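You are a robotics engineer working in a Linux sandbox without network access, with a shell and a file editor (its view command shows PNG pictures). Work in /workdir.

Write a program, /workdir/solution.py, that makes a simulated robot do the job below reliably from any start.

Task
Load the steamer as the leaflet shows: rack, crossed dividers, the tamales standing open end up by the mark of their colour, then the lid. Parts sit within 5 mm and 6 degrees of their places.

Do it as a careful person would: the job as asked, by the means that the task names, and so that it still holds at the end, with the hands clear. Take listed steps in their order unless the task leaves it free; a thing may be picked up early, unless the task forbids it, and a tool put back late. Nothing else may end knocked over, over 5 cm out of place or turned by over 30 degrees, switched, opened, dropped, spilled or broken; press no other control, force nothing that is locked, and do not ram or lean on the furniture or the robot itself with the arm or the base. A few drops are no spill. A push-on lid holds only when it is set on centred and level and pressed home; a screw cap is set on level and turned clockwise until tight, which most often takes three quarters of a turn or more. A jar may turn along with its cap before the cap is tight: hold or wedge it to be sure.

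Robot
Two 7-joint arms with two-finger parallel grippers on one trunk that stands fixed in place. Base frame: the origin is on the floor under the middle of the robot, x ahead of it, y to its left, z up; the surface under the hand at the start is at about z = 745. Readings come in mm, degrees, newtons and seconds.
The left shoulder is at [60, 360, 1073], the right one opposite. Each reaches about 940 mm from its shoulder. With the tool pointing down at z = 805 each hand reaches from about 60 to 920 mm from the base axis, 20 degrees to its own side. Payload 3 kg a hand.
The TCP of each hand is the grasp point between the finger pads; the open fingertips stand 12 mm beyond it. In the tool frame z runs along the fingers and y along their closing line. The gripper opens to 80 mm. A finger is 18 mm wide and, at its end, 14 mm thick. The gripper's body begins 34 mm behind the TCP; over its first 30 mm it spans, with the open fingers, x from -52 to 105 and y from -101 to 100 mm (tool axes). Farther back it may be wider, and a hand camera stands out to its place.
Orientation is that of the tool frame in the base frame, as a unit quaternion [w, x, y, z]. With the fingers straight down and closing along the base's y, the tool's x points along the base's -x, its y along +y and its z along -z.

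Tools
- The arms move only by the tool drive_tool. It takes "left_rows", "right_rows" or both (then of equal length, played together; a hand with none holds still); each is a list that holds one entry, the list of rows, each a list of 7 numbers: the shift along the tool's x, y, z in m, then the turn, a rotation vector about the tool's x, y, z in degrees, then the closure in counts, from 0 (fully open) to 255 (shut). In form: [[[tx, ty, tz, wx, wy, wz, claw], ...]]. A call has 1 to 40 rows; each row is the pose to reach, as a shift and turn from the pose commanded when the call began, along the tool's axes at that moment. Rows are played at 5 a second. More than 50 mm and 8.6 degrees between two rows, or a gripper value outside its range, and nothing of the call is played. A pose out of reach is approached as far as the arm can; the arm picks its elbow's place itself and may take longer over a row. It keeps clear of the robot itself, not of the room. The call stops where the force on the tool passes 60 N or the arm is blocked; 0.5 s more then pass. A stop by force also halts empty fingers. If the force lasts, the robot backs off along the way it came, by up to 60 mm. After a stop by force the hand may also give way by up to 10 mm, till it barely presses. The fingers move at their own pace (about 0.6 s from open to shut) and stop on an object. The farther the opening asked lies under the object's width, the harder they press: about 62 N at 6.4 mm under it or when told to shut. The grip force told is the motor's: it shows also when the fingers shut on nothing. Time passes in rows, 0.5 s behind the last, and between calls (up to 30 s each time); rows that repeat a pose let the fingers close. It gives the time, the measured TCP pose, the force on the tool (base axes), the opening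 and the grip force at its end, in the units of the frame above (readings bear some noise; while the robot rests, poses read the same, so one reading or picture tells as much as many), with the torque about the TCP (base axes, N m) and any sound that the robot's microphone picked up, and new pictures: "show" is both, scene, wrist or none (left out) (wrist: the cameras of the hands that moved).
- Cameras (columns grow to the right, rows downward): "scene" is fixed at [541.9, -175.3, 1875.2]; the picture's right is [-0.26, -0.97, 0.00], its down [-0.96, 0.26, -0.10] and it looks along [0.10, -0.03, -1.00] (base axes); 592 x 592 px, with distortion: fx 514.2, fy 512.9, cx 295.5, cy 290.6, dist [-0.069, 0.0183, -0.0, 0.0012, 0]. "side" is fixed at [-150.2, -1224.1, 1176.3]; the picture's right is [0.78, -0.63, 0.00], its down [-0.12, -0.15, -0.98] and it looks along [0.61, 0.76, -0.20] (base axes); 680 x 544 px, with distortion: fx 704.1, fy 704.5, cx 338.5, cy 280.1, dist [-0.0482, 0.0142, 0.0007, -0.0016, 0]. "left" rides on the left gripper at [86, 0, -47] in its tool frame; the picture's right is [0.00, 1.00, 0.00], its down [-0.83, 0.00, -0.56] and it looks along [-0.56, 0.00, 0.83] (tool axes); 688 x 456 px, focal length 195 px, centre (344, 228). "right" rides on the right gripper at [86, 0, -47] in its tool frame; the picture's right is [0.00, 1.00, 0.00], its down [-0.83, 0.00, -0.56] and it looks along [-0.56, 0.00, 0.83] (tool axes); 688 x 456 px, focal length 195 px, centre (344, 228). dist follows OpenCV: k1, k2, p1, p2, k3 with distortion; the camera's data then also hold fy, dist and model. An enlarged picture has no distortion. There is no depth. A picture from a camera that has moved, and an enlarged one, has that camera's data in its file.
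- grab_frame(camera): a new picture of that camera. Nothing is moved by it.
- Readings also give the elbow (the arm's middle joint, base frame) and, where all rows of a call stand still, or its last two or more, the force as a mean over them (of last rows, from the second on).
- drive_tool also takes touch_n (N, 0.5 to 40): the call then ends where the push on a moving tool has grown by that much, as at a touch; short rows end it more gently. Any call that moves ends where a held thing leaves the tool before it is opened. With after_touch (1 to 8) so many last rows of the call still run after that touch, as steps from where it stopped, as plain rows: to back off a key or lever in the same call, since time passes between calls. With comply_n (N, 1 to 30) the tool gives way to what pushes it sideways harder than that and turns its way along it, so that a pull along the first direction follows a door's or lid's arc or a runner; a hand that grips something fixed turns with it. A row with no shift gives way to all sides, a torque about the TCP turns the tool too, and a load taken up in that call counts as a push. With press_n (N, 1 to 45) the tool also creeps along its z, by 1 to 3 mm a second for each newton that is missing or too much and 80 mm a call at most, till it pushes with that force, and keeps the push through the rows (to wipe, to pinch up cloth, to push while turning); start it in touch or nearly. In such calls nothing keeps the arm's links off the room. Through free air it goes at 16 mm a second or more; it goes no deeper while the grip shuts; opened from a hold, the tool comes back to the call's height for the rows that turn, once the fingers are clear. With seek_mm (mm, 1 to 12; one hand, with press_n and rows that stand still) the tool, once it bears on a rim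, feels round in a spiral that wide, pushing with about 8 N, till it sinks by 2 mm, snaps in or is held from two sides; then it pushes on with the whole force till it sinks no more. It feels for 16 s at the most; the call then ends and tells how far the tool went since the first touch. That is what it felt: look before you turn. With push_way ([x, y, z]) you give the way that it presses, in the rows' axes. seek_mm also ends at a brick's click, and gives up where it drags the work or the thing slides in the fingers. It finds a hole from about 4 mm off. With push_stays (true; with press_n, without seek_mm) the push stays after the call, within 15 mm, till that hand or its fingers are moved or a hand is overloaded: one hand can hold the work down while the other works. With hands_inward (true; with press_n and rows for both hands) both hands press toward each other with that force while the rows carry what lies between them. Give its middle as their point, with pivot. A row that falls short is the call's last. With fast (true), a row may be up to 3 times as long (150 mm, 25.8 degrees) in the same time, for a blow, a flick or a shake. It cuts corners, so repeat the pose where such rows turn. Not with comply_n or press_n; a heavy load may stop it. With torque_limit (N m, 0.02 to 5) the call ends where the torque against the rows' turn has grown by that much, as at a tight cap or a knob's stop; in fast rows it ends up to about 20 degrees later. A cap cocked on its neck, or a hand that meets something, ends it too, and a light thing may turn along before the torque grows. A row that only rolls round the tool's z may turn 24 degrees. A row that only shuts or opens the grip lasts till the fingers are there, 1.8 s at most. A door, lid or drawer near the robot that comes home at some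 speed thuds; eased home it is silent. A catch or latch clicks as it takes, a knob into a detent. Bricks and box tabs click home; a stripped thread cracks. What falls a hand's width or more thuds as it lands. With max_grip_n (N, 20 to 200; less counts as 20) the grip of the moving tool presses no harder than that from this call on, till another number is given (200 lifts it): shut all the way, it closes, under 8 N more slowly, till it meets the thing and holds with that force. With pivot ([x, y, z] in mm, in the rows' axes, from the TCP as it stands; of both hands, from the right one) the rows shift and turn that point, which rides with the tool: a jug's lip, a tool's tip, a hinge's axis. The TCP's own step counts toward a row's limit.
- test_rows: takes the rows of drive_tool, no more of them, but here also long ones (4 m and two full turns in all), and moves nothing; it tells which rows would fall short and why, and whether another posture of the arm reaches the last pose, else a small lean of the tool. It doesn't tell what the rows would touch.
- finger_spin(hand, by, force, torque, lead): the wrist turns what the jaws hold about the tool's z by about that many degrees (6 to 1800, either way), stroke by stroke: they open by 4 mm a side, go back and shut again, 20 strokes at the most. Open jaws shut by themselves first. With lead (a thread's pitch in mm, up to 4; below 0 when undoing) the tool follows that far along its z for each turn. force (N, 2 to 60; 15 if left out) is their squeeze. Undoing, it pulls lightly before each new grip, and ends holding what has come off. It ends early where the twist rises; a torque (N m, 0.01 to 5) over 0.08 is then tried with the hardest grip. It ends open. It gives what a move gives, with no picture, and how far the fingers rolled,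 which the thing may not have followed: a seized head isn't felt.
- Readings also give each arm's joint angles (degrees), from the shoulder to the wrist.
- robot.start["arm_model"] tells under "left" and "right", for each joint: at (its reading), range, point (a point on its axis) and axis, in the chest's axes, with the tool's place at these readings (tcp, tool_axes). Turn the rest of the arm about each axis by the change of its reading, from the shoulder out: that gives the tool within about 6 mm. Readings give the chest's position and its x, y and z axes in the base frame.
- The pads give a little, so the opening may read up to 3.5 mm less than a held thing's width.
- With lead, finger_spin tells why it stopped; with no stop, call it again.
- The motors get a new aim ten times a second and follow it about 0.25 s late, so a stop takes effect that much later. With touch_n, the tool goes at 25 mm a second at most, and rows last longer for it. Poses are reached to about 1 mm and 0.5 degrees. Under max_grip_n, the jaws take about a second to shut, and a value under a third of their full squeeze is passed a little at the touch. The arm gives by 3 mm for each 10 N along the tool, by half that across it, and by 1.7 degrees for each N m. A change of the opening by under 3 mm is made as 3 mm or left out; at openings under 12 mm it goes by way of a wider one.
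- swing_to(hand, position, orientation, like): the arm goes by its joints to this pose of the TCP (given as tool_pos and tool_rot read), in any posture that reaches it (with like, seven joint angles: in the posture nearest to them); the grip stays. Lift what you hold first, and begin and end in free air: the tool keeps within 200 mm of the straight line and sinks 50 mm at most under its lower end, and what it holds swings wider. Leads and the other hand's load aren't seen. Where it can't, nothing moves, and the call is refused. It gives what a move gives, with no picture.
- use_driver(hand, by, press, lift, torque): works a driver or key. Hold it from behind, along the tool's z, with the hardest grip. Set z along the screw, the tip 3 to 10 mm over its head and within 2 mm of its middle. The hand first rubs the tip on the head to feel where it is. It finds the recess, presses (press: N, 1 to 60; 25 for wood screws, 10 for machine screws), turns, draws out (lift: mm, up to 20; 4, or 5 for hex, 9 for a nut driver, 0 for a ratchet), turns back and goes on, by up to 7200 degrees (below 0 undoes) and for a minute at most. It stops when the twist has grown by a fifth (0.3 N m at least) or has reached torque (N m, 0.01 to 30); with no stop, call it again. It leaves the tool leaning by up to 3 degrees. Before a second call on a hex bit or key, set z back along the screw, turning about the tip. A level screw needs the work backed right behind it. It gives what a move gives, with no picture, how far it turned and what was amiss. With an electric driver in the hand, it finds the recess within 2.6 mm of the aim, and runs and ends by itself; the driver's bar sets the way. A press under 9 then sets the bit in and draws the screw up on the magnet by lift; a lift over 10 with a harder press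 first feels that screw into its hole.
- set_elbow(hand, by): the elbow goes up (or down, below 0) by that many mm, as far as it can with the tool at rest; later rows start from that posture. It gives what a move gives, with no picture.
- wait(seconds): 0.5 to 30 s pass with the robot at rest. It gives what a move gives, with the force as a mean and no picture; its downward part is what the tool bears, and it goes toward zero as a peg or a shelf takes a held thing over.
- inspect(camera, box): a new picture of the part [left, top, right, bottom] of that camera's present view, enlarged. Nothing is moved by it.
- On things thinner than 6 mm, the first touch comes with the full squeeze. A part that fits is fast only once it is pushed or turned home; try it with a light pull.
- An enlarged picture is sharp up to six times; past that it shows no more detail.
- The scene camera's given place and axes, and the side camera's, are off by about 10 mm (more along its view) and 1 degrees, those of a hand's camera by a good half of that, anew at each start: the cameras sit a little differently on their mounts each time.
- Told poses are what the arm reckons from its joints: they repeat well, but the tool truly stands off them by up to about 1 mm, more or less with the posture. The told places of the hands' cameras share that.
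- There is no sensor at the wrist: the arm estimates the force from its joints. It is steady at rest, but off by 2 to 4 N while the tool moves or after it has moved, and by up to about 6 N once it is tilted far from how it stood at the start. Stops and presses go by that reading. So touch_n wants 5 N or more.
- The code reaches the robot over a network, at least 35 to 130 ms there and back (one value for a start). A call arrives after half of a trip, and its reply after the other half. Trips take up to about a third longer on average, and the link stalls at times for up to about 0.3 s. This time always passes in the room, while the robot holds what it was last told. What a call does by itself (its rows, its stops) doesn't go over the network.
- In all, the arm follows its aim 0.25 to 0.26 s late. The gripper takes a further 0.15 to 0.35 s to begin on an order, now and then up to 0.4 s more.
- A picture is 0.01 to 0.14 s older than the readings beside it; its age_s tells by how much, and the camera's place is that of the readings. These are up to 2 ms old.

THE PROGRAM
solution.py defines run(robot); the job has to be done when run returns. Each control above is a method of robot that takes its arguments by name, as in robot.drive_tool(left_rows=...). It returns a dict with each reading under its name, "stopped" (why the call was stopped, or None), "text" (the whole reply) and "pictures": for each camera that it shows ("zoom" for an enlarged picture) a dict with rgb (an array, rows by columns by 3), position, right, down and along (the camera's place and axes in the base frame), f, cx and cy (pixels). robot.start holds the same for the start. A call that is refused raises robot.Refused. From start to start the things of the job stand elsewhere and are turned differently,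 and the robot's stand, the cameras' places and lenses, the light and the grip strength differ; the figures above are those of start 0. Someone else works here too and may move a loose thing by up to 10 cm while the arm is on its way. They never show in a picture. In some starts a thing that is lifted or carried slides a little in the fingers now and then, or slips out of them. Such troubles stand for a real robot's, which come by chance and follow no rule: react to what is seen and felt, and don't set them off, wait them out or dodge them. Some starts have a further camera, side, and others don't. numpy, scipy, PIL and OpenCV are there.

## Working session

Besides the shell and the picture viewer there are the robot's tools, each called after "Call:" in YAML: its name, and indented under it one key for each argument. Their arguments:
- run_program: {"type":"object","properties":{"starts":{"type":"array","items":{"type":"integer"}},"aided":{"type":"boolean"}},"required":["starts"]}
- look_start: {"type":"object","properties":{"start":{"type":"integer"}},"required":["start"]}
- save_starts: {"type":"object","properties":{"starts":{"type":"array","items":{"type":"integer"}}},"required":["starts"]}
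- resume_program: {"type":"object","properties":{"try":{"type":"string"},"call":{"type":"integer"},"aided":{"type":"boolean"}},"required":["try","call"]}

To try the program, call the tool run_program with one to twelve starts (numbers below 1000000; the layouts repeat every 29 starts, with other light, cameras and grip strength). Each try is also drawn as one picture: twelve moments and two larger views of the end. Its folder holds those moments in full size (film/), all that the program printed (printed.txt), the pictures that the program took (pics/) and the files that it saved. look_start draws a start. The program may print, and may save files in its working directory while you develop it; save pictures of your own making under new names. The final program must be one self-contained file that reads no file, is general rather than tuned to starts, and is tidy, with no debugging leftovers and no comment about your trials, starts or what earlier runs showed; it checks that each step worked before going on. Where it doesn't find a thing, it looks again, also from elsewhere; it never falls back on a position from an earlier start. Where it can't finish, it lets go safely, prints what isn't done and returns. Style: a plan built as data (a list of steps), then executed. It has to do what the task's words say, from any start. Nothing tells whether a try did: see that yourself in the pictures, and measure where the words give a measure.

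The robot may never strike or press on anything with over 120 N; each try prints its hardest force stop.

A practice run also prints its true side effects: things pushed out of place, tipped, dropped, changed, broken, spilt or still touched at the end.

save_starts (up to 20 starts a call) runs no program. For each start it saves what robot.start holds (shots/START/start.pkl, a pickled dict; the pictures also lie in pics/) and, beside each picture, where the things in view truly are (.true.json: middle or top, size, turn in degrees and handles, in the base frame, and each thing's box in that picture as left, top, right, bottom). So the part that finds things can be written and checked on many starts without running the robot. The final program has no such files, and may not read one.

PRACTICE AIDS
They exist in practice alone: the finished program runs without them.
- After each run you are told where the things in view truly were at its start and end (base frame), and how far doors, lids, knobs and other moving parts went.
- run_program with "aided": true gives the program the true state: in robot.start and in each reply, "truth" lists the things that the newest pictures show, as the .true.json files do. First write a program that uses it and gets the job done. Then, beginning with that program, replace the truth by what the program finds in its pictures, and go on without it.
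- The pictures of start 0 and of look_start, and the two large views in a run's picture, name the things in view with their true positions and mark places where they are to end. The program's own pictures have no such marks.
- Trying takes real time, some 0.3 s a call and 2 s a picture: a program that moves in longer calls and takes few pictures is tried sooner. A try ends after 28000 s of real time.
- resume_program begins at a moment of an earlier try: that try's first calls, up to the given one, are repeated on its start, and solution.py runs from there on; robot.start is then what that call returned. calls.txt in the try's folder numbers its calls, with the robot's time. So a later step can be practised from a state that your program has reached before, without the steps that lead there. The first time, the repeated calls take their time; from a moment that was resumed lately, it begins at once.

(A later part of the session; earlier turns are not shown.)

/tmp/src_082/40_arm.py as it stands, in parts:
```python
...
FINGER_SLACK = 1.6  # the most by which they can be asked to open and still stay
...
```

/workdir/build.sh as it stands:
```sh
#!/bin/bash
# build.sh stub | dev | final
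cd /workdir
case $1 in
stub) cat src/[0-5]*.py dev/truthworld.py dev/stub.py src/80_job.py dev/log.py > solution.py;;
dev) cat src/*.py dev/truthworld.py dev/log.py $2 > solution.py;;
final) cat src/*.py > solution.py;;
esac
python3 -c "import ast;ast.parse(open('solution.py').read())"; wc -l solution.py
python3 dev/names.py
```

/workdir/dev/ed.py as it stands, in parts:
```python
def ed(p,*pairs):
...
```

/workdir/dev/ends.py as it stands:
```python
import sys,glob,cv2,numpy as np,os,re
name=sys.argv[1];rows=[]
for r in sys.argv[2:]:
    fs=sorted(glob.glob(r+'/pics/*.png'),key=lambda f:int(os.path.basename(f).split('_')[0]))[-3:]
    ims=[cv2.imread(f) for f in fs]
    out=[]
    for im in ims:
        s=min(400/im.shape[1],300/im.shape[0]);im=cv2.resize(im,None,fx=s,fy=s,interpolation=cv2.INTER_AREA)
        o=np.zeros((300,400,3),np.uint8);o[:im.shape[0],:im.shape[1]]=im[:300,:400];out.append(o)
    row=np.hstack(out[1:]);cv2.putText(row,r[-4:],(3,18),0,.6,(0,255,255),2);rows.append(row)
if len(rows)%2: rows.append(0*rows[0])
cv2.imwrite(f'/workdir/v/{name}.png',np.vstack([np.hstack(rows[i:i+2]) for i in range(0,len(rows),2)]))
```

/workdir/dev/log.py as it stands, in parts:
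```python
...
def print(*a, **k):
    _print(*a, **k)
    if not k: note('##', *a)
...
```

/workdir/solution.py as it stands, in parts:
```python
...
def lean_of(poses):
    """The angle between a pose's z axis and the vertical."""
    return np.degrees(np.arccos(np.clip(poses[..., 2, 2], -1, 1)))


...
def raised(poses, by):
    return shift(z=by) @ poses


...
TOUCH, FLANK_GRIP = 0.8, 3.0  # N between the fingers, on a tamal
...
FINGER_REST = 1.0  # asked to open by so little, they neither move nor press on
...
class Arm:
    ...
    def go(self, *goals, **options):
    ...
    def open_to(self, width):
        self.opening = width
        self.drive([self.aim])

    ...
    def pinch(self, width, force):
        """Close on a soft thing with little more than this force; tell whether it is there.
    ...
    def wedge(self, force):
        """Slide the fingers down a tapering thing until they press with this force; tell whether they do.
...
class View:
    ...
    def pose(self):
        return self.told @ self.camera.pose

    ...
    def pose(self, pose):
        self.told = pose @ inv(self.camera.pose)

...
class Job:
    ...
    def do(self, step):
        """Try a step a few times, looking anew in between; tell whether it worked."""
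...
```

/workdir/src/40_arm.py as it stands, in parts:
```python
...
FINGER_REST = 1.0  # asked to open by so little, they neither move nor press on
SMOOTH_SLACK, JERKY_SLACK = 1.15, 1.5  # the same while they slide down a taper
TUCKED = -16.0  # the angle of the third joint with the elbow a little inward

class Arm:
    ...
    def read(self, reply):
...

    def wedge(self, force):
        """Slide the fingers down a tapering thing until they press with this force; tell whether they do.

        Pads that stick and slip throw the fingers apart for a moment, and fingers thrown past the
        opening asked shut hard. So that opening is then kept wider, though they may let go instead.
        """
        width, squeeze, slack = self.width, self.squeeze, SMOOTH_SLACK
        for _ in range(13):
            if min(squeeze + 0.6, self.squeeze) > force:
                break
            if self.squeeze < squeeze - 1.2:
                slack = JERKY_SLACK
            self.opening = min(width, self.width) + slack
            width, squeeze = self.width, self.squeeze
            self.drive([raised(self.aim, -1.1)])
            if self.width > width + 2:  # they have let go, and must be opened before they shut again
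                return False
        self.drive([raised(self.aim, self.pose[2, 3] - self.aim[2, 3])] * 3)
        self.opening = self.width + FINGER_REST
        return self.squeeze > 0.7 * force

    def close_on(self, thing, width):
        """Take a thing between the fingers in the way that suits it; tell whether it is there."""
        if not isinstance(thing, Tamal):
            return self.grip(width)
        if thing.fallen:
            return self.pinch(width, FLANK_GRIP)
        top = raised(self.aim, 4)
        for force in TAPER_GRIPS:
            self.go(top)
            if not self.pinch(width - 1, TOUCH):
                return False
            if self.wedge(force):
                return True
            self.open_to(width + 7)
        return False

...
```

View /workdir/runs/087_start4119/film.png

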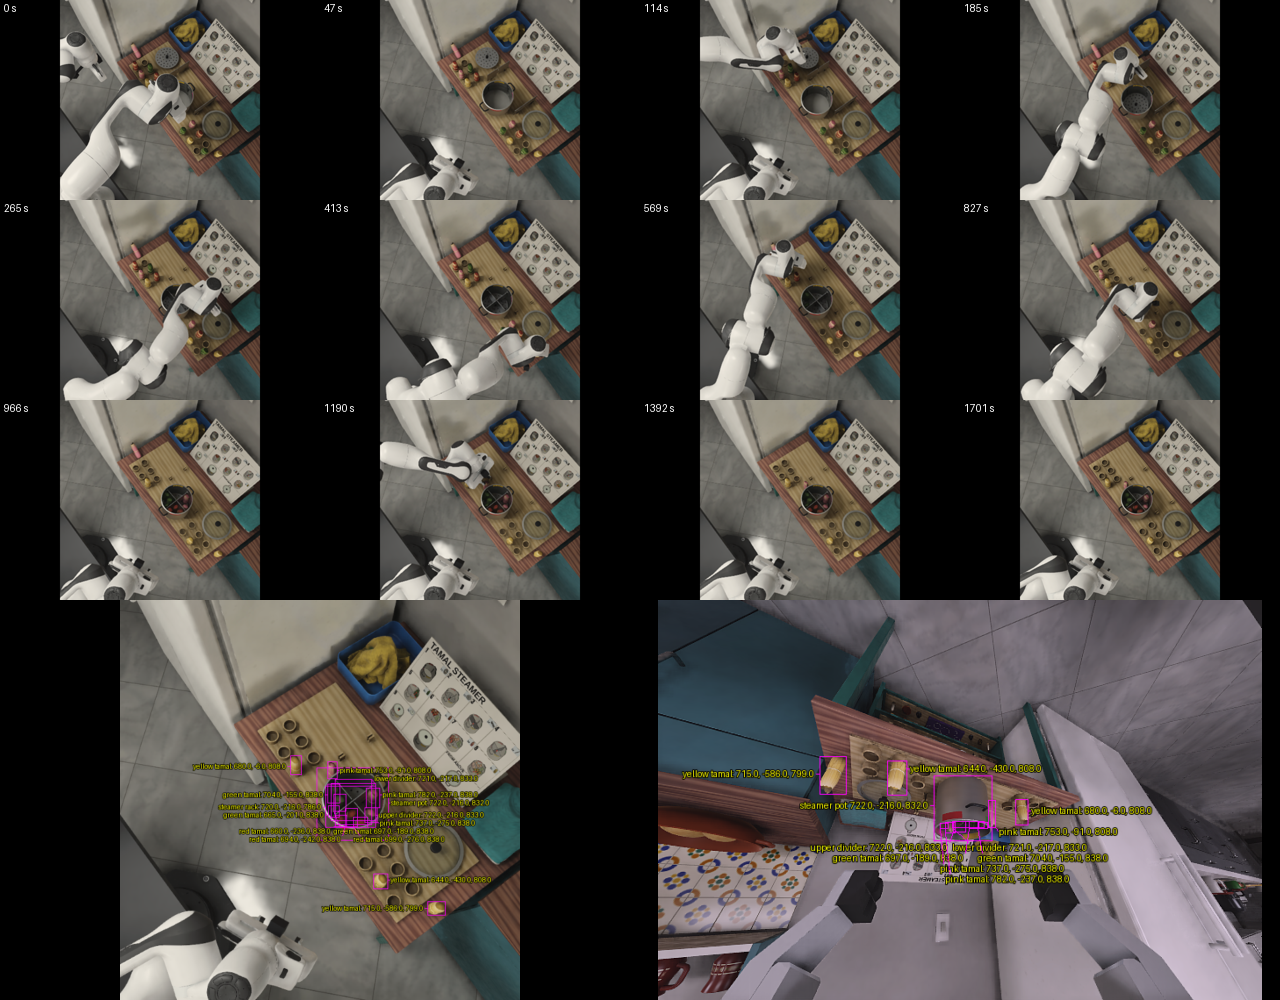

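```bash
cd /workdir && cat > /tmp/exp_w.py <<'EOF'


def old_wedge(self, force):
    felt = self.squeeze
    for _ in range(13):
        if felt < force:
            self.drive([raised(self.aim, -1.1)])
            self.opening += 0.4 * (self.width + FINGER_REST - self.opening)
            felt += 0.65 * (self.squeeze - felt)
    return felt > 0.6 * force


def run(robot):
    arms = [Arm(robot, s) for s in ("right", "left")]
    arm = min(arms, key=lambda a: a.pose[2, 3])
    print(arm.side, "lean", round(180 - lean_of(arm.pose)), arm.width, arm.squeeze)
    drive, S, home = arm.drive, [], arm.pose
    def logged(poses, **o):
        r = drive(poses, **o)
        S.append("%s%.0f:%.0f/%.0f" % ("U" * (len(poses) == 3), 10 * arm.opening, 10 * arm.width, 10 * arm.squeeze))
        return r
    arm.drive = logged
    width = arm.width + 1.5
    for rep in range(7):
        if rep:
            arm.go(home); arm.pinch(width - 1, TOUCH); del S[:-1]
        ok = old_wedge(arm, 4.4) if rep % 2 else arm.wedge(4.4)
        arm.open_to(width + 7)
        print("old" if rep % 2 else "new", ok, *S[:-1])
EOF
cat src/*.py /tmp/exp_w.py > solution.py; sed -n 224,238p runs/087_start4119/calls.txt | tr '\n' ' ';  sed -n 885,902p runs/087_start4119/calls.txt | tr '\n' ' '
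```

```text
224 340.3 s drive_tool 225 341.3 s drive_tool 226 342.0 s drive_tool 227 342.8 s drive_tool 228 343.6 s drive_tool 229 344.3 s drive_tool 230 345.1 s drive_tool 231 345.9 s drive_tool 232 346.6 s drive_tool 233 347.4 s drive_tool 234 348.1 s drive_tool 235 350.5 s drive_tool 236 352.0 s drive_tool 237 352.8 s drive_tool 238 353.9 s drive_tool 885 1224.7 s drive_tool 886 1225.7 s drive_tool 887 1226.6 s drive_tool 888 1228.0 s drive_tool 889 1229.4 s drive_tool 890 1230.3 s drive_tool 891 1231.6 s drive_tool 892 1232.4 s drive_tool 893 1233.1 s drive_tool 894 1233.9 s drive_tool 895 1236.2 s drive_tool 896 1237.5 s drive_tool 897 1239.4 s drive_tool 898 1241.0 s drive_tool 899 1241.9 s drive_tool 900 1242.9 s drive_tool 901 1244.2 s drive_tool 902 1245.3 s drive_tool 
```

Call:
resume_program:
  try: "087_start4119"
  call: 225

```text
start 4119: the program ran to its end; ended at 596 s after 249 calls; force stops 0; side effects: ts tamal green0 broken; picture: runs/088_start4119/film.png
truly, at the start (base frame, mm): steamer pot middle [741.0, -203.0, 832.0], turned 88.0 degrees; steamer rack middle [887.0, 56.0, 783.0], turned -95.0 degrees; lower divider middle [871.0, -67.0, 803.0], turned -5.0 degrees; upper divider middle [848.0, -333.0, 803.0], turned -5.0 degrees; green tamal middle [664.0, -524.0, 808.0], turned 92.0 degrees; green tamal middle [649.0, -362.0, 808.0], turned -95.0 degrees; green tamal middle [752.0, 55.0, 808.0], turned -95.0 degrees; red tamal middle [709.0, -435.0, 808.0], turned -95.0 degrees; red tamal middle [746.0, -12.0, 808.0], turned -95.0 degrees; red tamal middle [692.0, 129.0, 808.0], turned -95.0 degrees; pink tamal middle [715.0, -368.0, 808.0], turned -95.0 degrees; pink tamal middle [764.0, 222.0, 789.0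], turned -71.0 degrees; pink tamal middle [686.0, 61.0, 808.0], turned -95.0 degrees; yellow tamal middle [715.0, -586.0, 799.0], turned -64.0 degrees; yellow tamal middle [643.0, -430.0, 808.0], turned -95.0 degrees; yellow tamal middle [680.0, -6.0, 808.0], turned -95.0 degrees
truly, at the end (base frame, mm): steamer pot middle [721.0, -216.0, 832.0], turned 89.0 degrees; steamer rack middle [720.0, -216.0, 786.0], turned -96.0 degrees; lower divider middle [721.0, -217.0, 833.0], turned -92.0 degrees; upper divider middle [722.0, -216.0, 833.0], turned 178.0 degrees; green tamal middle [651.0, -529.0, 808.0], turned 86.0 degrees; green tamal middle [649.0, -362.0, 808.0], turned -95.0 degrees; green tamal middle [752.0, 55.0, 808.0], turned -95.0 degrees; red tamal middle [709.0, -435.0, 808.0], turned -95.0 degrees; red tamal middle [746.0, -12.0, 808.0], turned -95.0 degrees; red tamal middle [692.0, 129.0, 808.0], turned -95.0 degrees; pink tamal middle [715.0, -368.0, 808.0], turned -95.0 degrees; pink tamal middle [764.0, 222.0, 789.0], turned -71.0 degrees; pink tamal middle [686.0, 61.0, 808.0], turned -95.0 degrees; yellow tamal middle [715.0, -586.0, 799.0], turned -64.0 degrees; yellow tamal middle [644.0, -430.0, 808.0], turned -95.0 degrees; yellow tamal middle [680.0, -6.0, 808.0], turned -95.0 degrees
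right lean 0 23.8 1.9
new False 250:240/15 250:242/21 252:245/36 253:245/23 260:245/30 260:247/30 260:247/32 262:250/40 262:250/35 265:257/56 265:264/78 U265:264/0
old True 198:197/14 207:199/22 208:202/31 209:204/30 211:204/33 212:209/53
new True 203:199/10 210:199/8 210:202/17 210:204/17 213:204/25 215:206/25 215:209/31 218:209/35 220:214/43 220:209/37 220:211/36 220:211/37 222:216/48 222:214/43 U222:214/42
old True 199:194/14 204:197/20 205:197/38 206:197/26 206:199/26 207:199/30 208:202/37 210:204/43 211:206/48
new True 202:194/9 205:197/15 205:197/16 208:199/14 208:202/26 210:202/26 213:204/36 213:204/33 215:204/39 215:211/48 U215:206/42
old True 198:194/10 204:197/11 205:197/21 206:199/17 207:199/22 208:202/36 210:204/39 211:206/42 213:209/45 216:206/40 216:206/40 216:216/60
new True 186:182/15 193:185/16 193:187/20 196:187/21 198:192/31 198:192/30 203:192/33 203:194/31 203:194/41 205:194/45 U205:194/41
```

```bash
cd /workdir && python3 - <<'EOF'
s=open('src/40_arm.py').read()
a,b=s.index('    def wedge('),s.index('    def close_on(')
s=s[:a]+'''    def wedge(self, force):
        """Slide the fingers down a tapering thing until they press with this force; tell whether they do.

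        Pads that stick and slip spread the fingers by jerks. Spread to the opening asked, they shut
        hard; asked much wider, they let go. So that opening is kept just ahead of them.
        """
        felt = self.squeeze
        for _ in range(13):
            if felt > force:
                break
            before = self.width
            self.drive([raised(self.aim, -1.1)])
            if self.width > before + 2:  # they have let go, and must be opened before they shut again
                return False
            self.opening = np.clip(before - self.width + MOST_SLACK, LEAST_SLACK, MOST_SLACK) + self.width
            felt += 0.65 * (self.squeeze - felt)
        self.drive([raised(self.aim, self.pose[2, 3] - self.aim[2, 3])] * 3)
        self.opening = self.width + FINGER_REST
        return self.squeeze > 0.6 * force

'''+s[b:]
old="SMOOTH_SLACK, JERKY_SLACK = 1.15, 1.5  # the same while they slide down a taper\n"
assert old in s
s=s.replace(old,"LEAST_SLACK, MOST_SLACK = 0.9, 1.3  # the same while they slide down a taper\n")
open('src/40_arm.py','w').write(s)
EOF
sed -i 's/ok = old_wedge(arm, 4.4) if rep % 2 else arm.wedge(4.4)/ok = arm.wedge(4.4)/; s/"old" if rep % 2 else "new", //; s/range(7)/range(8)/' /tmp/exp_w.py; cat src/*.py /tmp/exp_w.py > solution.py
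```

```text
(no output)
```

Call:
resume_program:
  try: "087_start4119"
  call: 225

```text
start 4119: the program ran to its end; ended at 626 s after 279 calls; force stops 0; side effects: ts tamal green0 broken; picture: runs/089_start4119/film.png
truly, at the start (base frame, mm): steamer pot middle [741.0, -203.0, 832.0], turned 88.0 degrees; steamer rack middle [887.0, 56.0, 783.0], turned -95.0 degrees; lower divider middle [871.0, -67.0, 803.0], turned -5.0 degrees; upper divider middle [848.0, -333.0, 803.0], turned -5.0 degrees; green tamal middle [664.0, -524.0, 808.0], turned 92.0 degrees; green tamal middle [649.0, -362.0, 808.0], turned -95.0 degrees; green tamal middle [752.0, 55.0, 808.0], turned -95.0 degrees; red tamal middle [709.0, -435.0, 808.0], turned -95.0 degrees; red tamal middle [746.0, -12.0, 808.0], turned -95.0 degrees; red tamal middle [692.0, 129.0, 808.0], turned -95.0 degrees; pink tamal middle [715.0, -368.0, 808.0], turned -95.0 degrees; pink tamal middle [764.0, 222.0, 789.0], turned -71.0 degrees; pink tamal middle [686.0, 61.0, 808.0], turned -95.0 degrees; yellow tamal middle [715.0, -586.0, 799.0], turned -64.0 degrees; yellow tamal middle [643.0, -430.0, 808.0], turned -95.0 degrees; yellow tamal middle [680.0, -6.0, 808.0], turned -95.0 degrees
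truly, at the end (base frame, mm): steamer pot middle [721.0, -216.0, 832.0], turned 89.0 degrees; steamer rack middle [720.0, -216.0, 786.0], turned -96.0 degrees; lower divider middle [721.0, -217.0, 833.0], turned -92.0 degrees; upper divider middle [722.0, -216.0, 833.0], turned 178.0 degrees; green tamal middle [649.0, -531.0, 808.0], turned 84.0 degrees; green tamal middle [649.0, -362.0, 808.0], turned -95.0 degrees; green tamal middle [752.0, 55.0, 808.0], turned -95.0 degrees; red tamal middle [709.0, -435.0, 808.0], turned -95.0 degrees; red tamal middle [746.0, -12.0, 808.0], turned -95.0 degrees; red tamal middle [692.0, 129.0, 808.0], turned -95.0 degrees; pink tamal middle [715.0, -368.0, 808.0], turned -95.0 degrees; pink tamal middle [764.0, 222.0, 789.0], turned -71.0 degrees; pink tamal middle [686.0, 61.0, 808.0], turned -95.0 degrees; yellow tamal middle [715.0, -586.0, 799.0], turned -64.0 degrees; yellow tamal middle [644.0, -430.0, 808.0], turned -95.0 degrees; yellow tamal middle [680.0, -6.0, 808.0], turned -95.0 degrees
right lean 0 23.8 1.9
False 238:240/15 251:242/21 253:245/36 255:245/23 258:245/30 258:247/30 258:247/32 260:250/40 260:250/35 263:259/0 268:259/0 272:259/1 272:259/1 U272:259/0
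True 204:199/16 209:204/22 213:204/31 217:206/33 217:209/40 219:211/46 222:214/54 U224:206/37
True 209:204/10 214:204/13 217:206/24 217:206/20 219:209/23 219:209/25 222:211/37 222:214/36 224:216/45 227:216/45 229:221/52 U230:214/35
True 209:202/15 212:204/14 215:204/11 217:206/22 217:209/21 219:209/22 222:211/23 222:211/39 224:216/44 225:214/39 227:214/38 227:218/50 U227:214/39
True 207:199/9 209:202/15 212:202/10 215:204/22 215:204/22 217:206/28 217:209/27 219:214/48 223:211/39 224:211/41 224:216/49 U225:211/38
True 199:197/13 207:197/23 210:202/29 211:202/31 215:204/36 215:202/32 215:204/31 215:204/34 217:206/38 217:206/44 219:211/54 U220:209/54
True 204:197/9 207:199/19 210:202/25 212:204/24 215:204/28 217:204/24 217:209/38 218:209/38 222:209/32 222:209/35 222:214/52 U223:211/40
True 209:202/12 212:204/11 215:206/17 217:206/13 219:209/26 219:209/26 222:211/26 222:211/26 224:216/41 225:214/32 227:216/49 227:218/39 229:216/43 229:221/57 U230:216/50
```

```bash
cd /workdir && ./build.sh final; awk 'length>120{print FILENAME": "FNR": "length}' solution.py; rm -rf /tmp/src_090; cp -r src /tmp/src_090
```

```text
1896 solution.py
```

```bash
cd /workdir && python3 - <<'EOF'
import sys; sys.path.insert(0,'dev')
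from ed import ed
ed('src/40_arm.py',
"LEAST_SLACK, MOST_SLACK = 0.9, 1.3  # the same while they slide down a taper\n",
"FINGER_SLACK = 1.55  # the most by which they can be asked to open and mostly stay\n",
"self.opening = np.clip(before - self.width + MOST_SLACK, LEAST_SLACK, MOST_SLACK) + self.width",
"self.opening = max(min(before, self.width) + FINGER_SLACK, self.width + FINGER_REST)",
"""        self.drive([raised(self.aim, self.pose[2, 3] - self.aim[2, 3])] * 3)
        self.opening = self.width + FINGER_REST
""", """        for _ in range(2):  # stop pushing down
            self.drive([raised(self.aim, self.pose[2, 3] - self.aim[2, 3])])
            self.opening = self.width + FINGER_REST
""",
"So that opening is kept just ahead of them.", "So that opening is kept as wide as it may be.")
EOF
./build.sh final; awk 'length>120{print FILENAME": "FNR": "length}' solution.py; sed -n '/def wedge/,/def close_on/p' solution.py; grep -n SLACK solution.py; rm -rf /tmp/src_090; cp -r src /tmp/src_090
```

```text
1897 solution.py
    def wedge(self, force):
        """Slide the fingers down a tapering thing until they press with this force; tell whether they do.

        Pads that stick and slip spread the fingers by jerks. Spread to the opening asked, they shut
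        hard; asked much wider, they let go. So that opening is kept as wide as it may be.
        """
        felt = self.squeeze
        for _ in range(13):
            if felt > force:
                break
            before = self.width
            self.drive([raised(self.aim, -1.1)])
            if self.width > before + 2:  # they have let go, and must be opened before they shut again
                return False
            self.opening = max(min(before, self.width) + FINGER_SLACK, self.width + FINGER_REST)
            felt += 0.65 * (self.squeeze - felt)
        for _ in range(2):  # stop pushing down
            self.drive([raised(self.aim, self.pose[2, 3] - self.aim[2, 3])])
            self.opening = self.width + FINGER_REST
        return self.squeeze > 0.6 * force

    def close_on(self, thing, width):
840:FINGER_SLACK = 1.55  # the most by which they can be asked to open and mostly stay
956:            self.opening = max(min(before, self.width) + FINGER_SLACK, self.width + FINGER_REST)
```

Call:
run_program:
  starts: [4148,4120,4121,4122,4123,4125]

```text
start 4148: the program ran to its end; ended at 1576 s after 1080 calls; force stops 0; side effects: none; picture: runs/090_start4148/film.png
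truly, at the start (base frame, mm): steamer pot middle [741.0, -203.0, 832.0], turned 88.0 degrees; steamer rack middle [887.0, 56.0, 783.0], turned -95.0 degrees; lower divider middle [871.0, -67.0, 803.0], turned -5.0 degrees; upper divider middle [848.0, -333.0, 803.0], turned -5.0 degrees; green tamal middle [664.0, -524.0, 808.0], turned 92.0 degrees; green tamal middle [649.0, -362.0, 808.0], turned -95.0 degrees; green tamal middle [752.0, 55.0, 808.0], turned -95.0 degrees; red tamal middle [709.0, -435.0, 808.0], turned -95.0 degrees; red tamal middle [746.0, -12.0, 808.0], turned -95.0 degrees; red tamal middle [692.0, 129.0, 808.0], turned -95.0 degrees; pink tamal middle [715.0, -368.0, 808.0], turned -95.0 degrees; pink tamal middle [764.0, 219.0, 784.0], turned -66.0 degrees; pink tamal middle [686.0, 61.0, 808.0], turned -95.0 degrees; yellow tamal middle [715.0, -586.0, 799.0], turned -64.0 degrees; yellow tamal middle [643.0, -430.0, 808.0], turned -95.0 degrees; yellow tamal middle [680.0, -6.0, 808.0], turned -95.0 degrees
truly, at the end (base frame, mm): steamer pot middle [721.0, -216.0, 832.0], turned 89.0 degrees; steamer rack middle [721.0, -217.0, 786.0], turned -111.0 degrees; lower divider middle [721.0, -216.0, 833.0], turned -91.0 degrees; upper divider middle [721.0, -217.0, 833.0], turned -1.0 degrees; green tamal middle [700.0, -158.0, 838.0], turned -170.0 degrees; green tamal middle [659.0, -196.0, 838.0], turned 34.0 degrees; green tamal middle [696.0, -190.0, 838.0], turned -87.0 degrees; red tamal middle [658.0, -238.0, 838.0], turned -47.0 degrees; red tamal middle [699.0, -276.0, 838.0], turned 154.0 degrees; red tamal middle [696.0, -244.0, 838.0], turned 175.0 degrees; pink tamal middle [741.0, -278.0, 838.0], turned 134.0 degrees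; pink tamal middle [747.0, -241.0, 838.0], turned 76.0 degrees; pink tamal middle [782.0, -239.0, 838.0], turned -135.0 degrees; yellow tamal middle [744.0, -188.0, 838.0], turned 83.0 degrees; yellow tamal middle [742.0, -155.0, 838.0], turned -28.0 degrees; yellow tamal middle [782.0, -196.0, 838.0], turned 115.0 degrees
stand each pink tamal by its mark: the pink tamal has shifted in the fingers
The steamer is loaded.

start 4120: the program ran to its end; ended at 1229 s after 855 calls; force stops 0; side effects: none; picture: runs/090_start4120/film.png
truly, at the start (base frame, mm): steamer pot middle [769.0, -107.0, 832.0], turned -83.0 degrees; steamer rack middle [827.0, 163.0, 782.0], turned -89.0 degrees; lower divider middle [825.0, 36.0, 803.0], turned 1.0 degrees; upper divider middle [832.0, -238.0, 803.0], turned 1.0 degrees; green tamal middle [678.0, -478.0, 808.0], turned -169.0 degrees; green tamal middle [632.0, -291.0, 808.0], turned -89.0 degrees; green tamal middle [689.0, 147.0, 808.0], turned -89.0 degrees; red tamal middle [702.0, -359.0, 808.0], turned -89.0 degrees; red tamal middle [691.0, 78.0, 808.0], turned -89.0 degrees; red tamal middle [620.0, 215.0, 808.0], turned -89.0 degrees; pink tamal middle [700.0, -290.0, 808.0], turned -89.0 degrees; pink tamal middle [671.0, 252.0, 808.0], turned -101.0 degrees; pink tamal middle [621.0, 146.0, 808.0], turned -89.0 degrees; yellow tamal middle [703.0, -429.0, 808.0], turned -89.0 degrees; yellow tamal middle [634.0, -361.0, 808.0], turned -89.0 degrees; yellow tamal middle [623.0, 76.0, 808.0], turned -89.0 degrees
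truly, at the end (base frame, mm): steamer pot middle [690.0, -106.0, 832.0], turned -84.0 degrees; steamer rack middle [690.0, -106.0, 786.0], turned 116.0 degrees; lower divider middle [690.0, -106.0, 834.0], turned -84.0 degrees; upper divider middle [691.0, -106.0, 834.0], turned -174.0 degrees; green tamal middle [717.0, -167.0, 839.0], turned -169.0 degrees; green tamal middle [755.0, -121.0, 839.0], turned -42.0 degrees; green tamal middle [719.0, -129.0, 839.0], turned 93.0 degrees; red tamal middle [705.0, -41.0, 839.0], turned -12.0 degrees; red tamal middle [750.0, -79.0, 839.0], turned 71.0 degrees; red tamal middle [713.0, -77.0, 839.0], turned 11.0 degrees; pink tamal middle [663.0, -45.0, 839.0], turned -109.0 degrees; pink tamal middle [662.0, -79.0, 839.0], turned -124.0 degrees; pink tamal middle [624.0, -91.0, 839.0], turned 47.0 degrees; yellow tamal middle [633.0, -133.0, 839.0], turned -151.0 degrees; yellow tamal middle [668.0, -136.0, 839.0], turned -92.0 degrees; yellow tamal middle [675.0, -171.0, 839.0], turned -178.0 degrees
The steamer is loaded.

start 4121: the program ran to its end; ended at 1154 s after 818 calls; force stops 0; side effects: none; picture: runs/090_start4121/film.png
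truly, at the start (base frame, mm): steamer pot middle [720.0, -81.0, 840.0], turned -94.0 degrees; steamer rack middle [826.0, 174.0, 790.0], turned -91.0 degrees; lower divider middle [819.0, 48.0, 811.0], turned -1.0 degrees; upper divider middle [815.0, -225.0, 811.0], turned -1.0 degrees; green tamal middle [612.0, -408.0, 816.0], turned -91.0 degrees; green tamal middle [614.0, -270.0, 816.0], turned -91.0 degrees; green tamal middle [688.0, 163.0, 816.0], turned -91.0 degrees; red tamal middle [681.0, -340.0, 816.0], turned -91.0 degrees; red tamal middle [687.0, 94.0, 816.0], turned -91.0 degrees; red tamal middle [622.0, 233.0, 816.0], turned -91.0 degrees; pink tamal middle [682.0, -271.0, 816.0], turned -91.0 degrees; pink tamal middle [724.0, 310.0, 806.0], turned 142.0 degrees; pink tamal middle [621.0, 164.0, 816.0], turned -91.0 degrees; yellow tamal middle [706.0, -441.0, 816.0], turned -84.0 degrees; yellow tamal middle [613.0, -339.0, 816.0], turned -91.0 degrees; yellow tamal middle [620.0, 95.0, 816.0], turned -91.0 degrees
truly, at the end (base frame, mm): steamer pot middle [681.0, -84.0, 840.0], turned -93.0 degrees; steamer rack middle [679.0, -86.0, 794.0], turned -4.0 degrees; lower divider middle [680.0, -85.0, 842.0], turned -93.0 degrees; upper divider middle [681.0, -84.0, 842.0], turned -3.0 degrees; green tamal middle [740.0, -108.0, 847.0], turned -143.0 degrees; green tamal middle [697.0, -147.0, 847.0], turned -104.0 degrees; green tamal middle [705.0, -112.0, 847.0], turned 116.0 degrees; red tamal middle [704.0, -25.0, 847.0], turned -35.0 degrees; red tamal middle [741.0, -66.0, 847.0], turned 146.0 degrees; red tamal middle [708.0, -60.0, 847.0], turned -85.0 degrees; pink tamal middle [661.0, -20.0, 847.0], turned -124.0 degrees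; pink tamal middle [652.0, -59.0, 847.0], turned 118.0 degrees; pink tamal middle [620.0, -62.0, 847.0], turned 78.0 degrees; yellow tamal middle [620.0, -99.0, 847.0], turned 143.0 degrees; yellow tamal middle [656.0, -147.0, 847.0], turned 5.0 degrees; yellow tamal middle [654.0, -110.0, 847.0], turned 56.0 degrees
put in the lower divider: the lower divider has slipped out
The steamer is loaded.

start 4122: the program ran to its end; ended at 1417 s after 887 calls; force stops 0; side effects: none; picture: runs/090_start4122/film.png
truly, at the start (base frame, mm): steamer pot middle [747.0, -141.0, 837.0], turned -98.0 degrees; steamer rack middle [870.0, 124.0, 789.0], turned -96.0 degrees; lower divider middle [852.0, 4.0, 809.0], turned -6.0 degrees; upper divider middle [824.0, -259.0, 809.0], turned -6.0 degrees; green tamal middle [633.0, -504.0, 805.0], turned -59.0 degrees; green tamal middle [627.0, -284.0, 814.0], turned -96.0 degrees; green tamal middle [737.0, 127.0, 814.0], turned -96.0 degrees; red tamal middle [684.0, -357.0, 814.0], turned -96.0 degrees; red tamal middle [730.0, 60.0, 814.0], turned -96.0 degrees; red tamal middle [679.0, 200.0, 814.0], turned -96.0 degrees; pink tamal middle [692.0, -291.0, 814.0], turned -96.0 degrees; pink tamal middle [770.0, 272.0, 805.0], turned 112.0 degrees; pink tamal middle [672.0, 134.0, 814.0], turned -96.0 degrees; yellow tamal middle [727.0, -515.0, 805.0], turned -155.0 degrees; yellow tamal middle [620.0, -350.0, 814.0], turned -96.0 degrees; yellow tamal middle [665.0, 67.0, 814.0], turned -96.0 degrees
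truly, at the end (base frame, mm): steamer pot middle [703.0, -132.0, 837.0], turned -99.0 degrees; steamer rack middle [704.0, -133.0, 793.0], turned -104.0 degrees; lower divider middle [703.0, -132.0, 839.0], turned -99.0 degrees; upper divider middle [704.0, -132.0, 839.0], turned -9.0 degrees; green tamal middle [759.0, -160.0, 844.0], turned -103.0 degrees; green tamal middle [714.0, -195.0, 844.0], turned -95.0 degrees; green tamal middle [726.0, -159.0, 844.0], turned 95.0 degrees; red tamal middle [734.0, -75.0, 844.0], turned -25.0 degrees; red tamal middle [765.0, -121.0, 844.0], turned 63.0 degrees; red tamal middle [732.0, -110.0, 844.0], turned 175.0 degrees; pink tamal middle [694.0, -67.0, 844.0], turned -45.0 degrees; pink tamal middle [688.0, -99.0, 844.0], turned 64.0 degrees; pink tamal middle [647.0, -100.0, 844.0], turned 45.0 degrees; yellow tamal middle [664.0, -389.0, 789.0], turned -94.0 degrees; yellow tamal middle [646.0, -142.0, 844.0], turned -75.0 degrees; yellow tamal middle [674.0, -188.0, 844.0], turned 165.0 degrees
stand each yellow tamal by its mark: the yellow tamal has slipped out
stand each yellow tamal by its mark: no grasp brings the yellow tamal to its place
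stand each yellow tamal by its mark: no grasp brings the yellow tamal to its place
stand each yellow tamal by its mark: no grasp brings the yellow tamal to its place
stand each yellow tamal by its mark: no grasp brings the yellow tamal to its place
stand each yellow tamal by its mark: no grasp brings the yellow tamal to its place
stand each yellow tamal by its mark: no grasp brings the yellow tamal to its place
stand each yellow tamal by its mark: no grasp brings the yellow tamal to its place
Not done: stand each yellow tamal by its mark; see that all tamales stand; put on the lid; clear the hands

start 4123: the program ran to its end; ended at 1250 s after 875 calls; force stops 0; side effects: none; picture: runs/090_start4123/film.png
truly, at the start (base frame, mm): steamer pot middle [796.0, -179.0, 837.0], turned -96.0 degrees; steamer rack middle [897.0, 72.0, 788.0], turned -96.0 degrees; lower divider middle [880.0, -51.0, 809.0], turned -6.0 degrees; upper divider middle [854.0, -318.0, 809.0], turned -6.0 degrees; green tamal middle [638.0, -526.0, 814.0], turned -162.0 degrees; green tamal middle [653.0, -346.0, 814.0], turned -96.0 degrees; green tamal middle [761.0, 73.0, 814.0], turned -96.0 degrees; red tamal middle [712.0, -420.0, 814.0], turned -96.0 degrees; red tamal middle [754.0, 5.0, 814.0], turned -96.0 degrees; red tamal middle [702.0, 147.0, 814.0], turned -96.0 degrees; pink tamal middle [719.0, -352.0, 814.0], turned -96.0 degrees; pink tamal middle [829.0, 217.0, 804.0], turned 116.0 degrees; pink tamal middle [695.0, 79.0, 814.0], turned -96.0 degrees; yellow tamal middle [706.0, -488.0, 814.0], turned -96.0 degrees; yellow tamal middle [647.0, -414.0, 814.0], turned -96.0 degrees; yellow tamal middle [688.0, 12.0, 814.0], turned -96.0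 degrees
truly, at the end (base frame, mm): steamer pot middle [707.0, -195.0, 837.0], turned -90.0 degrees; steamer rack middle [708.0, -195.0, 792.0], turned -85.0 degrees; lower divider middle [707.0, -195.0, 839.0], turned 90.0 degrees; upper divider middle [708.0, -195.0, 839.0], turned 0.0 degrees; green tamal middle [767.0, -218.0, 844.0], turned -113.0 degrees; green tamal middle [728.0, -256.0, 844.0], turned 163.0 degrees; green tamal middle [734.0, -221.0, 844.0], turned -87.0 degrees; red tamal middle [729.0, -134.0, 844.0], turned -15.0 degrees; red tamal middle [769.0, -176.0, 844.0], turned 73.0 degrees; red tamal middle [732.0, -169.0, 844.0], turned -16.0 degrees; pink tamal middle [688.0, -134.0, 844.0], turned 65.0 degrees; pink tamal middle [683.0, -168.0, 844.0], turned 76.0 degrees; pink tamal middle [646.0, -174.0, 844.0], turned -125.0 degrees; yellow tamal middle [648.0, -213.0, 844.0], turned -65.0 degrees; yellow tamal middle [681.0, -220.0, 844.0], turned -135.0 degrees; yellow tamal middle [688.0, -252.0, 844.0], turned -35.0 degrees
put in the lower divider: the pot is not where it should be
stand each pink tamal by its mark: the pink tamal has shifted in the fingers
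The steamer is loaded.

start 4125: the program ran to its end; ended at 1297 s after 918 calls; force stops 0; side effects: none; picture: runs/090_start4125/film.png
truly, at the start (base frame, mm): steamer pot middle [773.0, -39.0, 828.0], turned -90.0 degrees; steamer rack middle [852.0, 235.0, 776.0], turned -90.0 degrees; lower divider middle [847.0, 104.0, 798.0], turned 0.0 degrees; upper divider middle [849.0, -182.0, 798.0], turned 0.0 degrees; green tamal middle [672.0, -401.0, 803.0], turned 136.0 degrees; green tamal middle [642.0, -229.0, 803.0], turned -90.0 degrees; green tamal middle [709.0, 222.0, 803.0], turned -90.0 degrees; red tamal middle [712.0, -301.0, 803.0], turned -90.0 degrees; red tamal middle [710.0, 150.0, 803.0], turned -90.0 degrees; red tamal middle [639.0, 293.0, 803.0], turned -90.0 degrees; pink tamal middle [712.0, -229.0, 803.0], turned -90.0 degrees; pink tamal middle [707.0, 334.0, 803.0], turned -178.0 degrees; pink tamal middle [639.0, 221.0, 803.0], turned -90.0 degrees; yellow tamal middle [766.0, -425.0, 803.0], turned -106.0 degrees; yellow tamal middle [642.0, -301.0, 803.0], turned -90.0 degrees; yellow tamal middle [640.0, 150.0, 803.0], turned -90.0 degrees
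truly, at the end (base frame, mm): steamer pot middle [704.0, -37.0, 828.0], turned -89.0 degrees; steamer rack middle [704.0, -38.0, 780.0], turned -89.0 degrees; lower divider middle [704.0, -39.0, 830.0], turned -89.0 degrees; upper divider middle [705.0, -38.0, 830.0], turned -179.0 degrees; green tamal middle [727.0, -101.0, 835.0], turned -121.0 degrees; green tamal middle [770.0, -59.0, 835.0], turned -49.0 degrees; green tamal middle [732.0, -65.0, 835.0], turned -89.0 degrees; red tamal middle [768.0, -15.0, 835.0], turned -55.0 degrees; red tamal middle [726.0, 29.0, 835.0], turned 25.0 degrees; red tamal middle [728.0, -10.0, 835.0], turned -77.0 degrees; pink tamal middle [638.0, -15.0, 835.0], turned 114.0 degrees; pink tamal middle [676.0, -12.0, 835.0], turned -44.0 degrees; pink tamal middle [681.0, 29.0, 835.0], turned -172.0 degrees; yellow tamal middle [675.0, -63.0, 835.0], turned 117.0 degrees; yellow tamal middle [686.0, -100.0, 835.0], turned -35.0 degrees; yellow tamal middle [641.0, -60.0, 835.0], turned 127.0 degrees
put in the rack: the rack has slipped out
The steamer is loaded.
```

Call:
run_program:
  starts: [4126,4127,4128,4129]

```text
start 4126: the program ran to its end; ended at 1144 s after 799 calls; force stops 0; side effects: none; picture: runs/091_start4126/film.png
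truly, at the start (base frame, mm): steamer pot middle [761.0, -111.0, 840.0], turned -87.0 degrees; steamer rack middle [826.0, 161.0, 790.0], turned -87.0 degrees; lower divider middle [827.0, 33.0, 811.0], turned 3.0 degrees; upper divider middle [841.0, -244.0, 811.0], turned 3.0 degrees; green tamal middle [649.0, -443.0, 816.0], turned -87.0 degrees; green tamal middle [641.0, -302.0, 816.0], turned -87.0 degrees; green tamal middle [687.0, 141.0, 816.0], turned -87.0 degrees; red tamal middle [713.0, -369.0, 816.0], turned -87.0 degrees; red tamal middle [691.0, 71.0, 816.0], turned -87.0 degrees; red tamal middle [615.0, 207.0, 816.0], turned -87.0 degrees; pink tamal middle [710.0, -299.0, 816.0], turned -87.0 degrees; pink tamal middle [679.0, 257.0, 816.0], turned 159.0 degrees; pink tamal middle [619.0, 137.0, 816.0], turned -87.0 degrees; yellow tamal middle [688.0, -466.0, 816.0], turned 34.0 degrees; yellow tamal middle [645.0, -373.0, 816.0], turned -87.0 degrees; yellow tamal middle [623.0, 67.0, 816.0], turned -87.0 degrees
truly, at the end (base frame, mm): steamer pot middle [694.0, -112.0, 840.0], turned -86.0 degrees; steamer rack middle [694.0, -112.0, 793.0], turned -96.0 degrees; lower divider middle [695.0, -112.0, 842.0], turned -86.0 degrees; upper divider middle [694.0, -111.0, 842.0], turned 4.0 degrees; green tamal middle [720.0, -172.0, 847.0], turned -164.0 degrees; green tamal middle [758.0, -129.0, 847.0], turned -122.0 degrees; green tamal middle [723.0, -137.0, 847.0], turned -84.0 degrees; red tamal middle [711.0, -47.0, 847.0], turned -2.0 degrees; red tamal middle [755.0, -85.0, 847.0], turned -111.0 degrees; red tamal middle [719.0, -82.0, 847.0], turned 166.0 degrees; pink tamal middle [668.0, -51.0, 847.0], turned 69.0 degrees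; pink tamal middle [665.0, -87.0, 847.0], turned -60.0 degrees; pink tamal middle [630.0, -96.0, 847.0], turned 66.0 degrees; yellow tamal middle [633.0, -138.0, 847.0], turned -104.0 degrees; yellow tamal middle [671.0, -141.0, 847.0], turned -145.0 degrees; yellow tamal middle [678.0, -175.0, 847.0], turned -174.0 degrees
The steamer is loaded.

start 4127: the program ran to its end; ended at 1314 s after 968 calls; force stops 0; side effects: none; picture: runs/091_start4127/film.png
truly, at the start (base frame, mm): steamer pot middle [780.0, -277.0, 832.0], turned 71.0 degrees; steamer rack middle [835.0, -5.0, 781.0], turned -95.0 degrees; lower divider middle [819.0, -132.0, 803.0], turned -5.0 degrees; upper divider middle [795.0, -407.0, 803.0], turned -5.0 degrees; green tamal middle [598.0, -610.0, 808.0], turned 2.0 degrees; green tamal middle [589.0, -438.0, 808.0], turned -95.0 degrees; green tamal middle [695.0, -5.0, 808.0], turned -95.0 degrees; red tamal middle [650.0, -514.0, 808.0], turned -95.0 degrees; red tamal middle [689.0, -75.0, 808.0], turned -95.0 degrees; red tamal middle [633.0, 70.0, 808.0], turned -95.0 degrees; pink tamal middle [656.0, -444.0, 808.0], turned -95.0 degrees; pink tamal middle [782.0, 100.0, 808.0], turned -11.0 degrees; pink tamal middle [627.0, 1.0, 808.0], turned -95.0 degrees; yellow tamal middle [644.0, -583.0, 808.0], turned -95.0 degrees; yellow tamal middle [582.0, -508.0, 808.0], turned -95.0 degrees; yellow tamal middle [621.0, -69.0, 808.0], turned -95.0 degrees
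truly, at the end (base frame, mm): steamer pot middle [667.0, -257.0, 832.0], turned 74.0 degrees; steamer rack middle [667.0, -257.0, 785.0], turned 0.0 degrees; lower divider middle [667.0, -256.0, 834.0], turned 74.0 degrees; upper divider middle [667.0, -257.0, 834.0], turned -16.0 degrees; green tamal middle [647.0, -226.0, 839.0], turned 21.0 degrees; green tamal middle [664.0, -189.0, 839.0], turned 73.0 degrees; green tamal middle [612.0, -219.0, 839.0], turned 47.0 degrees; red tamal middle [629.0, -313.0, 839.0], turned 167.0 degrees; red tamal middle [634.0, -274.0, 839.0], turned 69.0 degrees; red tamal middle [600.0, -260.0, 839.0], turned -123.0 degrees; pink tamal middle [723.0, -297.0, 839.0], turned -81.0 degrees; pink tamal middle [688.0, -290.0, 839.0], turned 166.0 degrees; pink tamal middle [671.0, -320.0, 839.0], turned -19.0 degrees; yellow tamal middle [702.0, -241.0, 839.0], turned -140.0 degrees; yellow tamal middle [704.0, -203.0, 839.0], turned -88.0 degrees; yellow tamal middle [736.0, -253.0, 839.0], turned -70.0 degrees
slide the pot within reach: the pot is not where it should be
The steamer is loaded.

start 4128: the program ran to its end; ended at 1475 s after 1001 calls; force stops 0; side effects: none; picture: runs/091_start4128/film.png
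truly, at the start (base frame, mm): steamer pot middle [765.0, -79.0, 841.0], turned -93.0 degrees; steamer rack middle [856.0, 188.0, 790.0], turned -93.0 degrees; lower divider middle [845.0, 59.0, 812.0], turned -3.0 degrees; upper divider middle [832.0, -220.0, 812.0], turned -3.0 degrees; green tamal middle [643.0, -448.0, 816.0], turned 117.0 degrees; green tamal middle [625.0, -260.0, 816.0], turned -93.0 degrees; green tamal middle [715.0, 182.0, 816.0], turned -93.0 degrees; red tamal middle [691.0, -334.0, 816.0], turned -93.0 degrees; red tamal middle [712.0, 111.0, 816.0], turned -93.0 degrees; red tamal middle [649.0, 256.0, 816.0], turned -93.0 degrees; pink tamal middle [694.0, -263.0, 816.0], turned -93.0 degrees; pink tamal middle [764.0, 342.0, 805.0], turned 5.0 degrees; pink tamal middle [646.0, 185.0, 816.0], turned -93.0 degrees; yellow tamal middle [718.0, -484.0, 807.0], turned -141.0 degrees; yellow tamal middle [622.0, -331.0, 816.0], turned -93.0 degrees; yellow tamal middle [643.0, 114.0, 816.0], turned -93.0 degrees
truly, at the end (base frame, mm): steamer pot middle [696.0, -90.0, 841.0], turned -92.0 degrees; steamer rack middle [696.0, -91.0, 794.0], turned -94.0 degrees; lower divider middle [696.0, -91.0, 843.0], turned -92.0 degrees; upper divider middle [697.0, -90.0, 843.0], turned 178.0 degrees; green tamal middle [714.0, -155.0, 848.0], turned 118.0 degrees; green tamal middle [760.0, -113.0, 848.0], turned -133.0 degrees; green tamal middle [724.0, -118.0, 848.0], turned -53.0 degrees; red tamal middle [721.0, -26.0, 848.0], turned -25.0 degrees; red tamal middle [761.0, -71.0, 848.0], turned -115.0 degrees; red tamal middle [725.0, -63.0, 848.0], turned -124.0 degrees; pink tamal middle [633.0, -68.0, 848.0], turned 16.0 degrees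; pink tamal middle [671.0, -67.0, 848.0], turned 7.0 degrees; pink tamal middle [680.0, -26.0, 848.0], turned 6.0 degrees; yellow tamal middle [667.0, -114.0, 848.0], turned -83.0 degrees; yellow tamal middle [632.0, -109.0, 848.0], turned -105.0 degrees; yellow tamal middle [674.0, -151.0, 848.0], turned -25.0 degrees
put in the rack: the rack has moved
The steamer is loaded.

start 4129: the program ran to its end; ended at 1216 s after 904 calls; force stops 0; side effects: none; picture: runs/091_start4129/film.png
truly, at the start (base frame, mm): steamer pot middle [740.0, -136.0, 837.0], turned -93.0 degrees; steamer rack middle [821.0, 131.0, 787.0], turned 159.0 degrees; lower divider middle [819.0, -2.0, 808.0], turned -3.0 degrees; upper divider middle [806.0, -274.0, 808.0], turned -3.0 degrees; green tamal middle [640.0, -498.0, 813.0], turned -55.0 degrees; green tamal middle [604.0, -312.0, 813.0], turned -93.0 degrees; green tamal middle [692.0, 118.0, 813.0], turned -93.0 degrees; red tamal middle [668.0, -384.0, 813.0], turned -93.0 degrees; red tamal middle [689.0, 49.0, 813.0], turned -93.0 degrees; red tamal middle [629.0, 191.0, 813.0], turned -93.0 degrees; pink tamal middle [671.0, -315.0, 813.0], turned -93.0 degrees; pink tamal middle [683.0, 226.0, 813.0], turned 97.0 degrees; pink tamal middle [625.0, 121.0, 813.0], turned -93.0 degrees; yellow tamal middle [765.0, -530.0, 804.0], turned -52.0 degrees; yellow tamal middle [601.0, -381.0, 813.0], turned -93.0 degrees; yellow tamal middle [622.0, 52.0, 813.0], turned -93.0 degrees
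truly, at the end (base frame, mm): steamer pot middle [674.0, -145.0, 837.0], turned -92.0 degrees; steamer rack middle [675.0, -145.0, 791.0], turned 110.0 degrees; lower divider middle [674.0, -146.0, 839.0], turned -92.0 degrees; upper divider middle [674.0, -145.0, 839.0], turned -2.0 degrees; green tamal middle [696.0, -208.0, 844.0], turned 154.0 degrees; green tamal middle [735.0, -170.0, 844.0], turned -45.0 degrees; green tamal middle [699.0, -174.0, 844.0], turned 94.0 degrees; red tamal middle [697.0, -82.0, 844.0], turned -6.0 degrees; red tamal middle [739.0, -129.0, 844.0], turned 57.0 degrees; red tamal middle [701.0, -117.0, 844.0], turned -33.0 degrees; pink tamal middle [651.0, -82.0, 844.0], turned -105.0 degrees; pink tamal middle [651.0, -116.0, 844.0], turned -177.0 degrees; pink tamal middle [612.0, -122.0, 844.0], turned 47.0 degrees; yellow tamal middle [643.0, -167.0, 844.0], turned 178.0 degrees; yellow tamal middle [610.0, -164.0, 844.0], turned 94.0 degrees; yellow tamal middle [651.0, -207.0, 844.0], turned 24.0 degrees
The steamer is loaded.
```

```bash
cd /workdir && python3 dev/ends.py h1 runs/090_start41{48,20,21,23,25} runs/091_start* && cmp solution.py runs/090_start4120/solution.py && echo same
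```

```text
same
```

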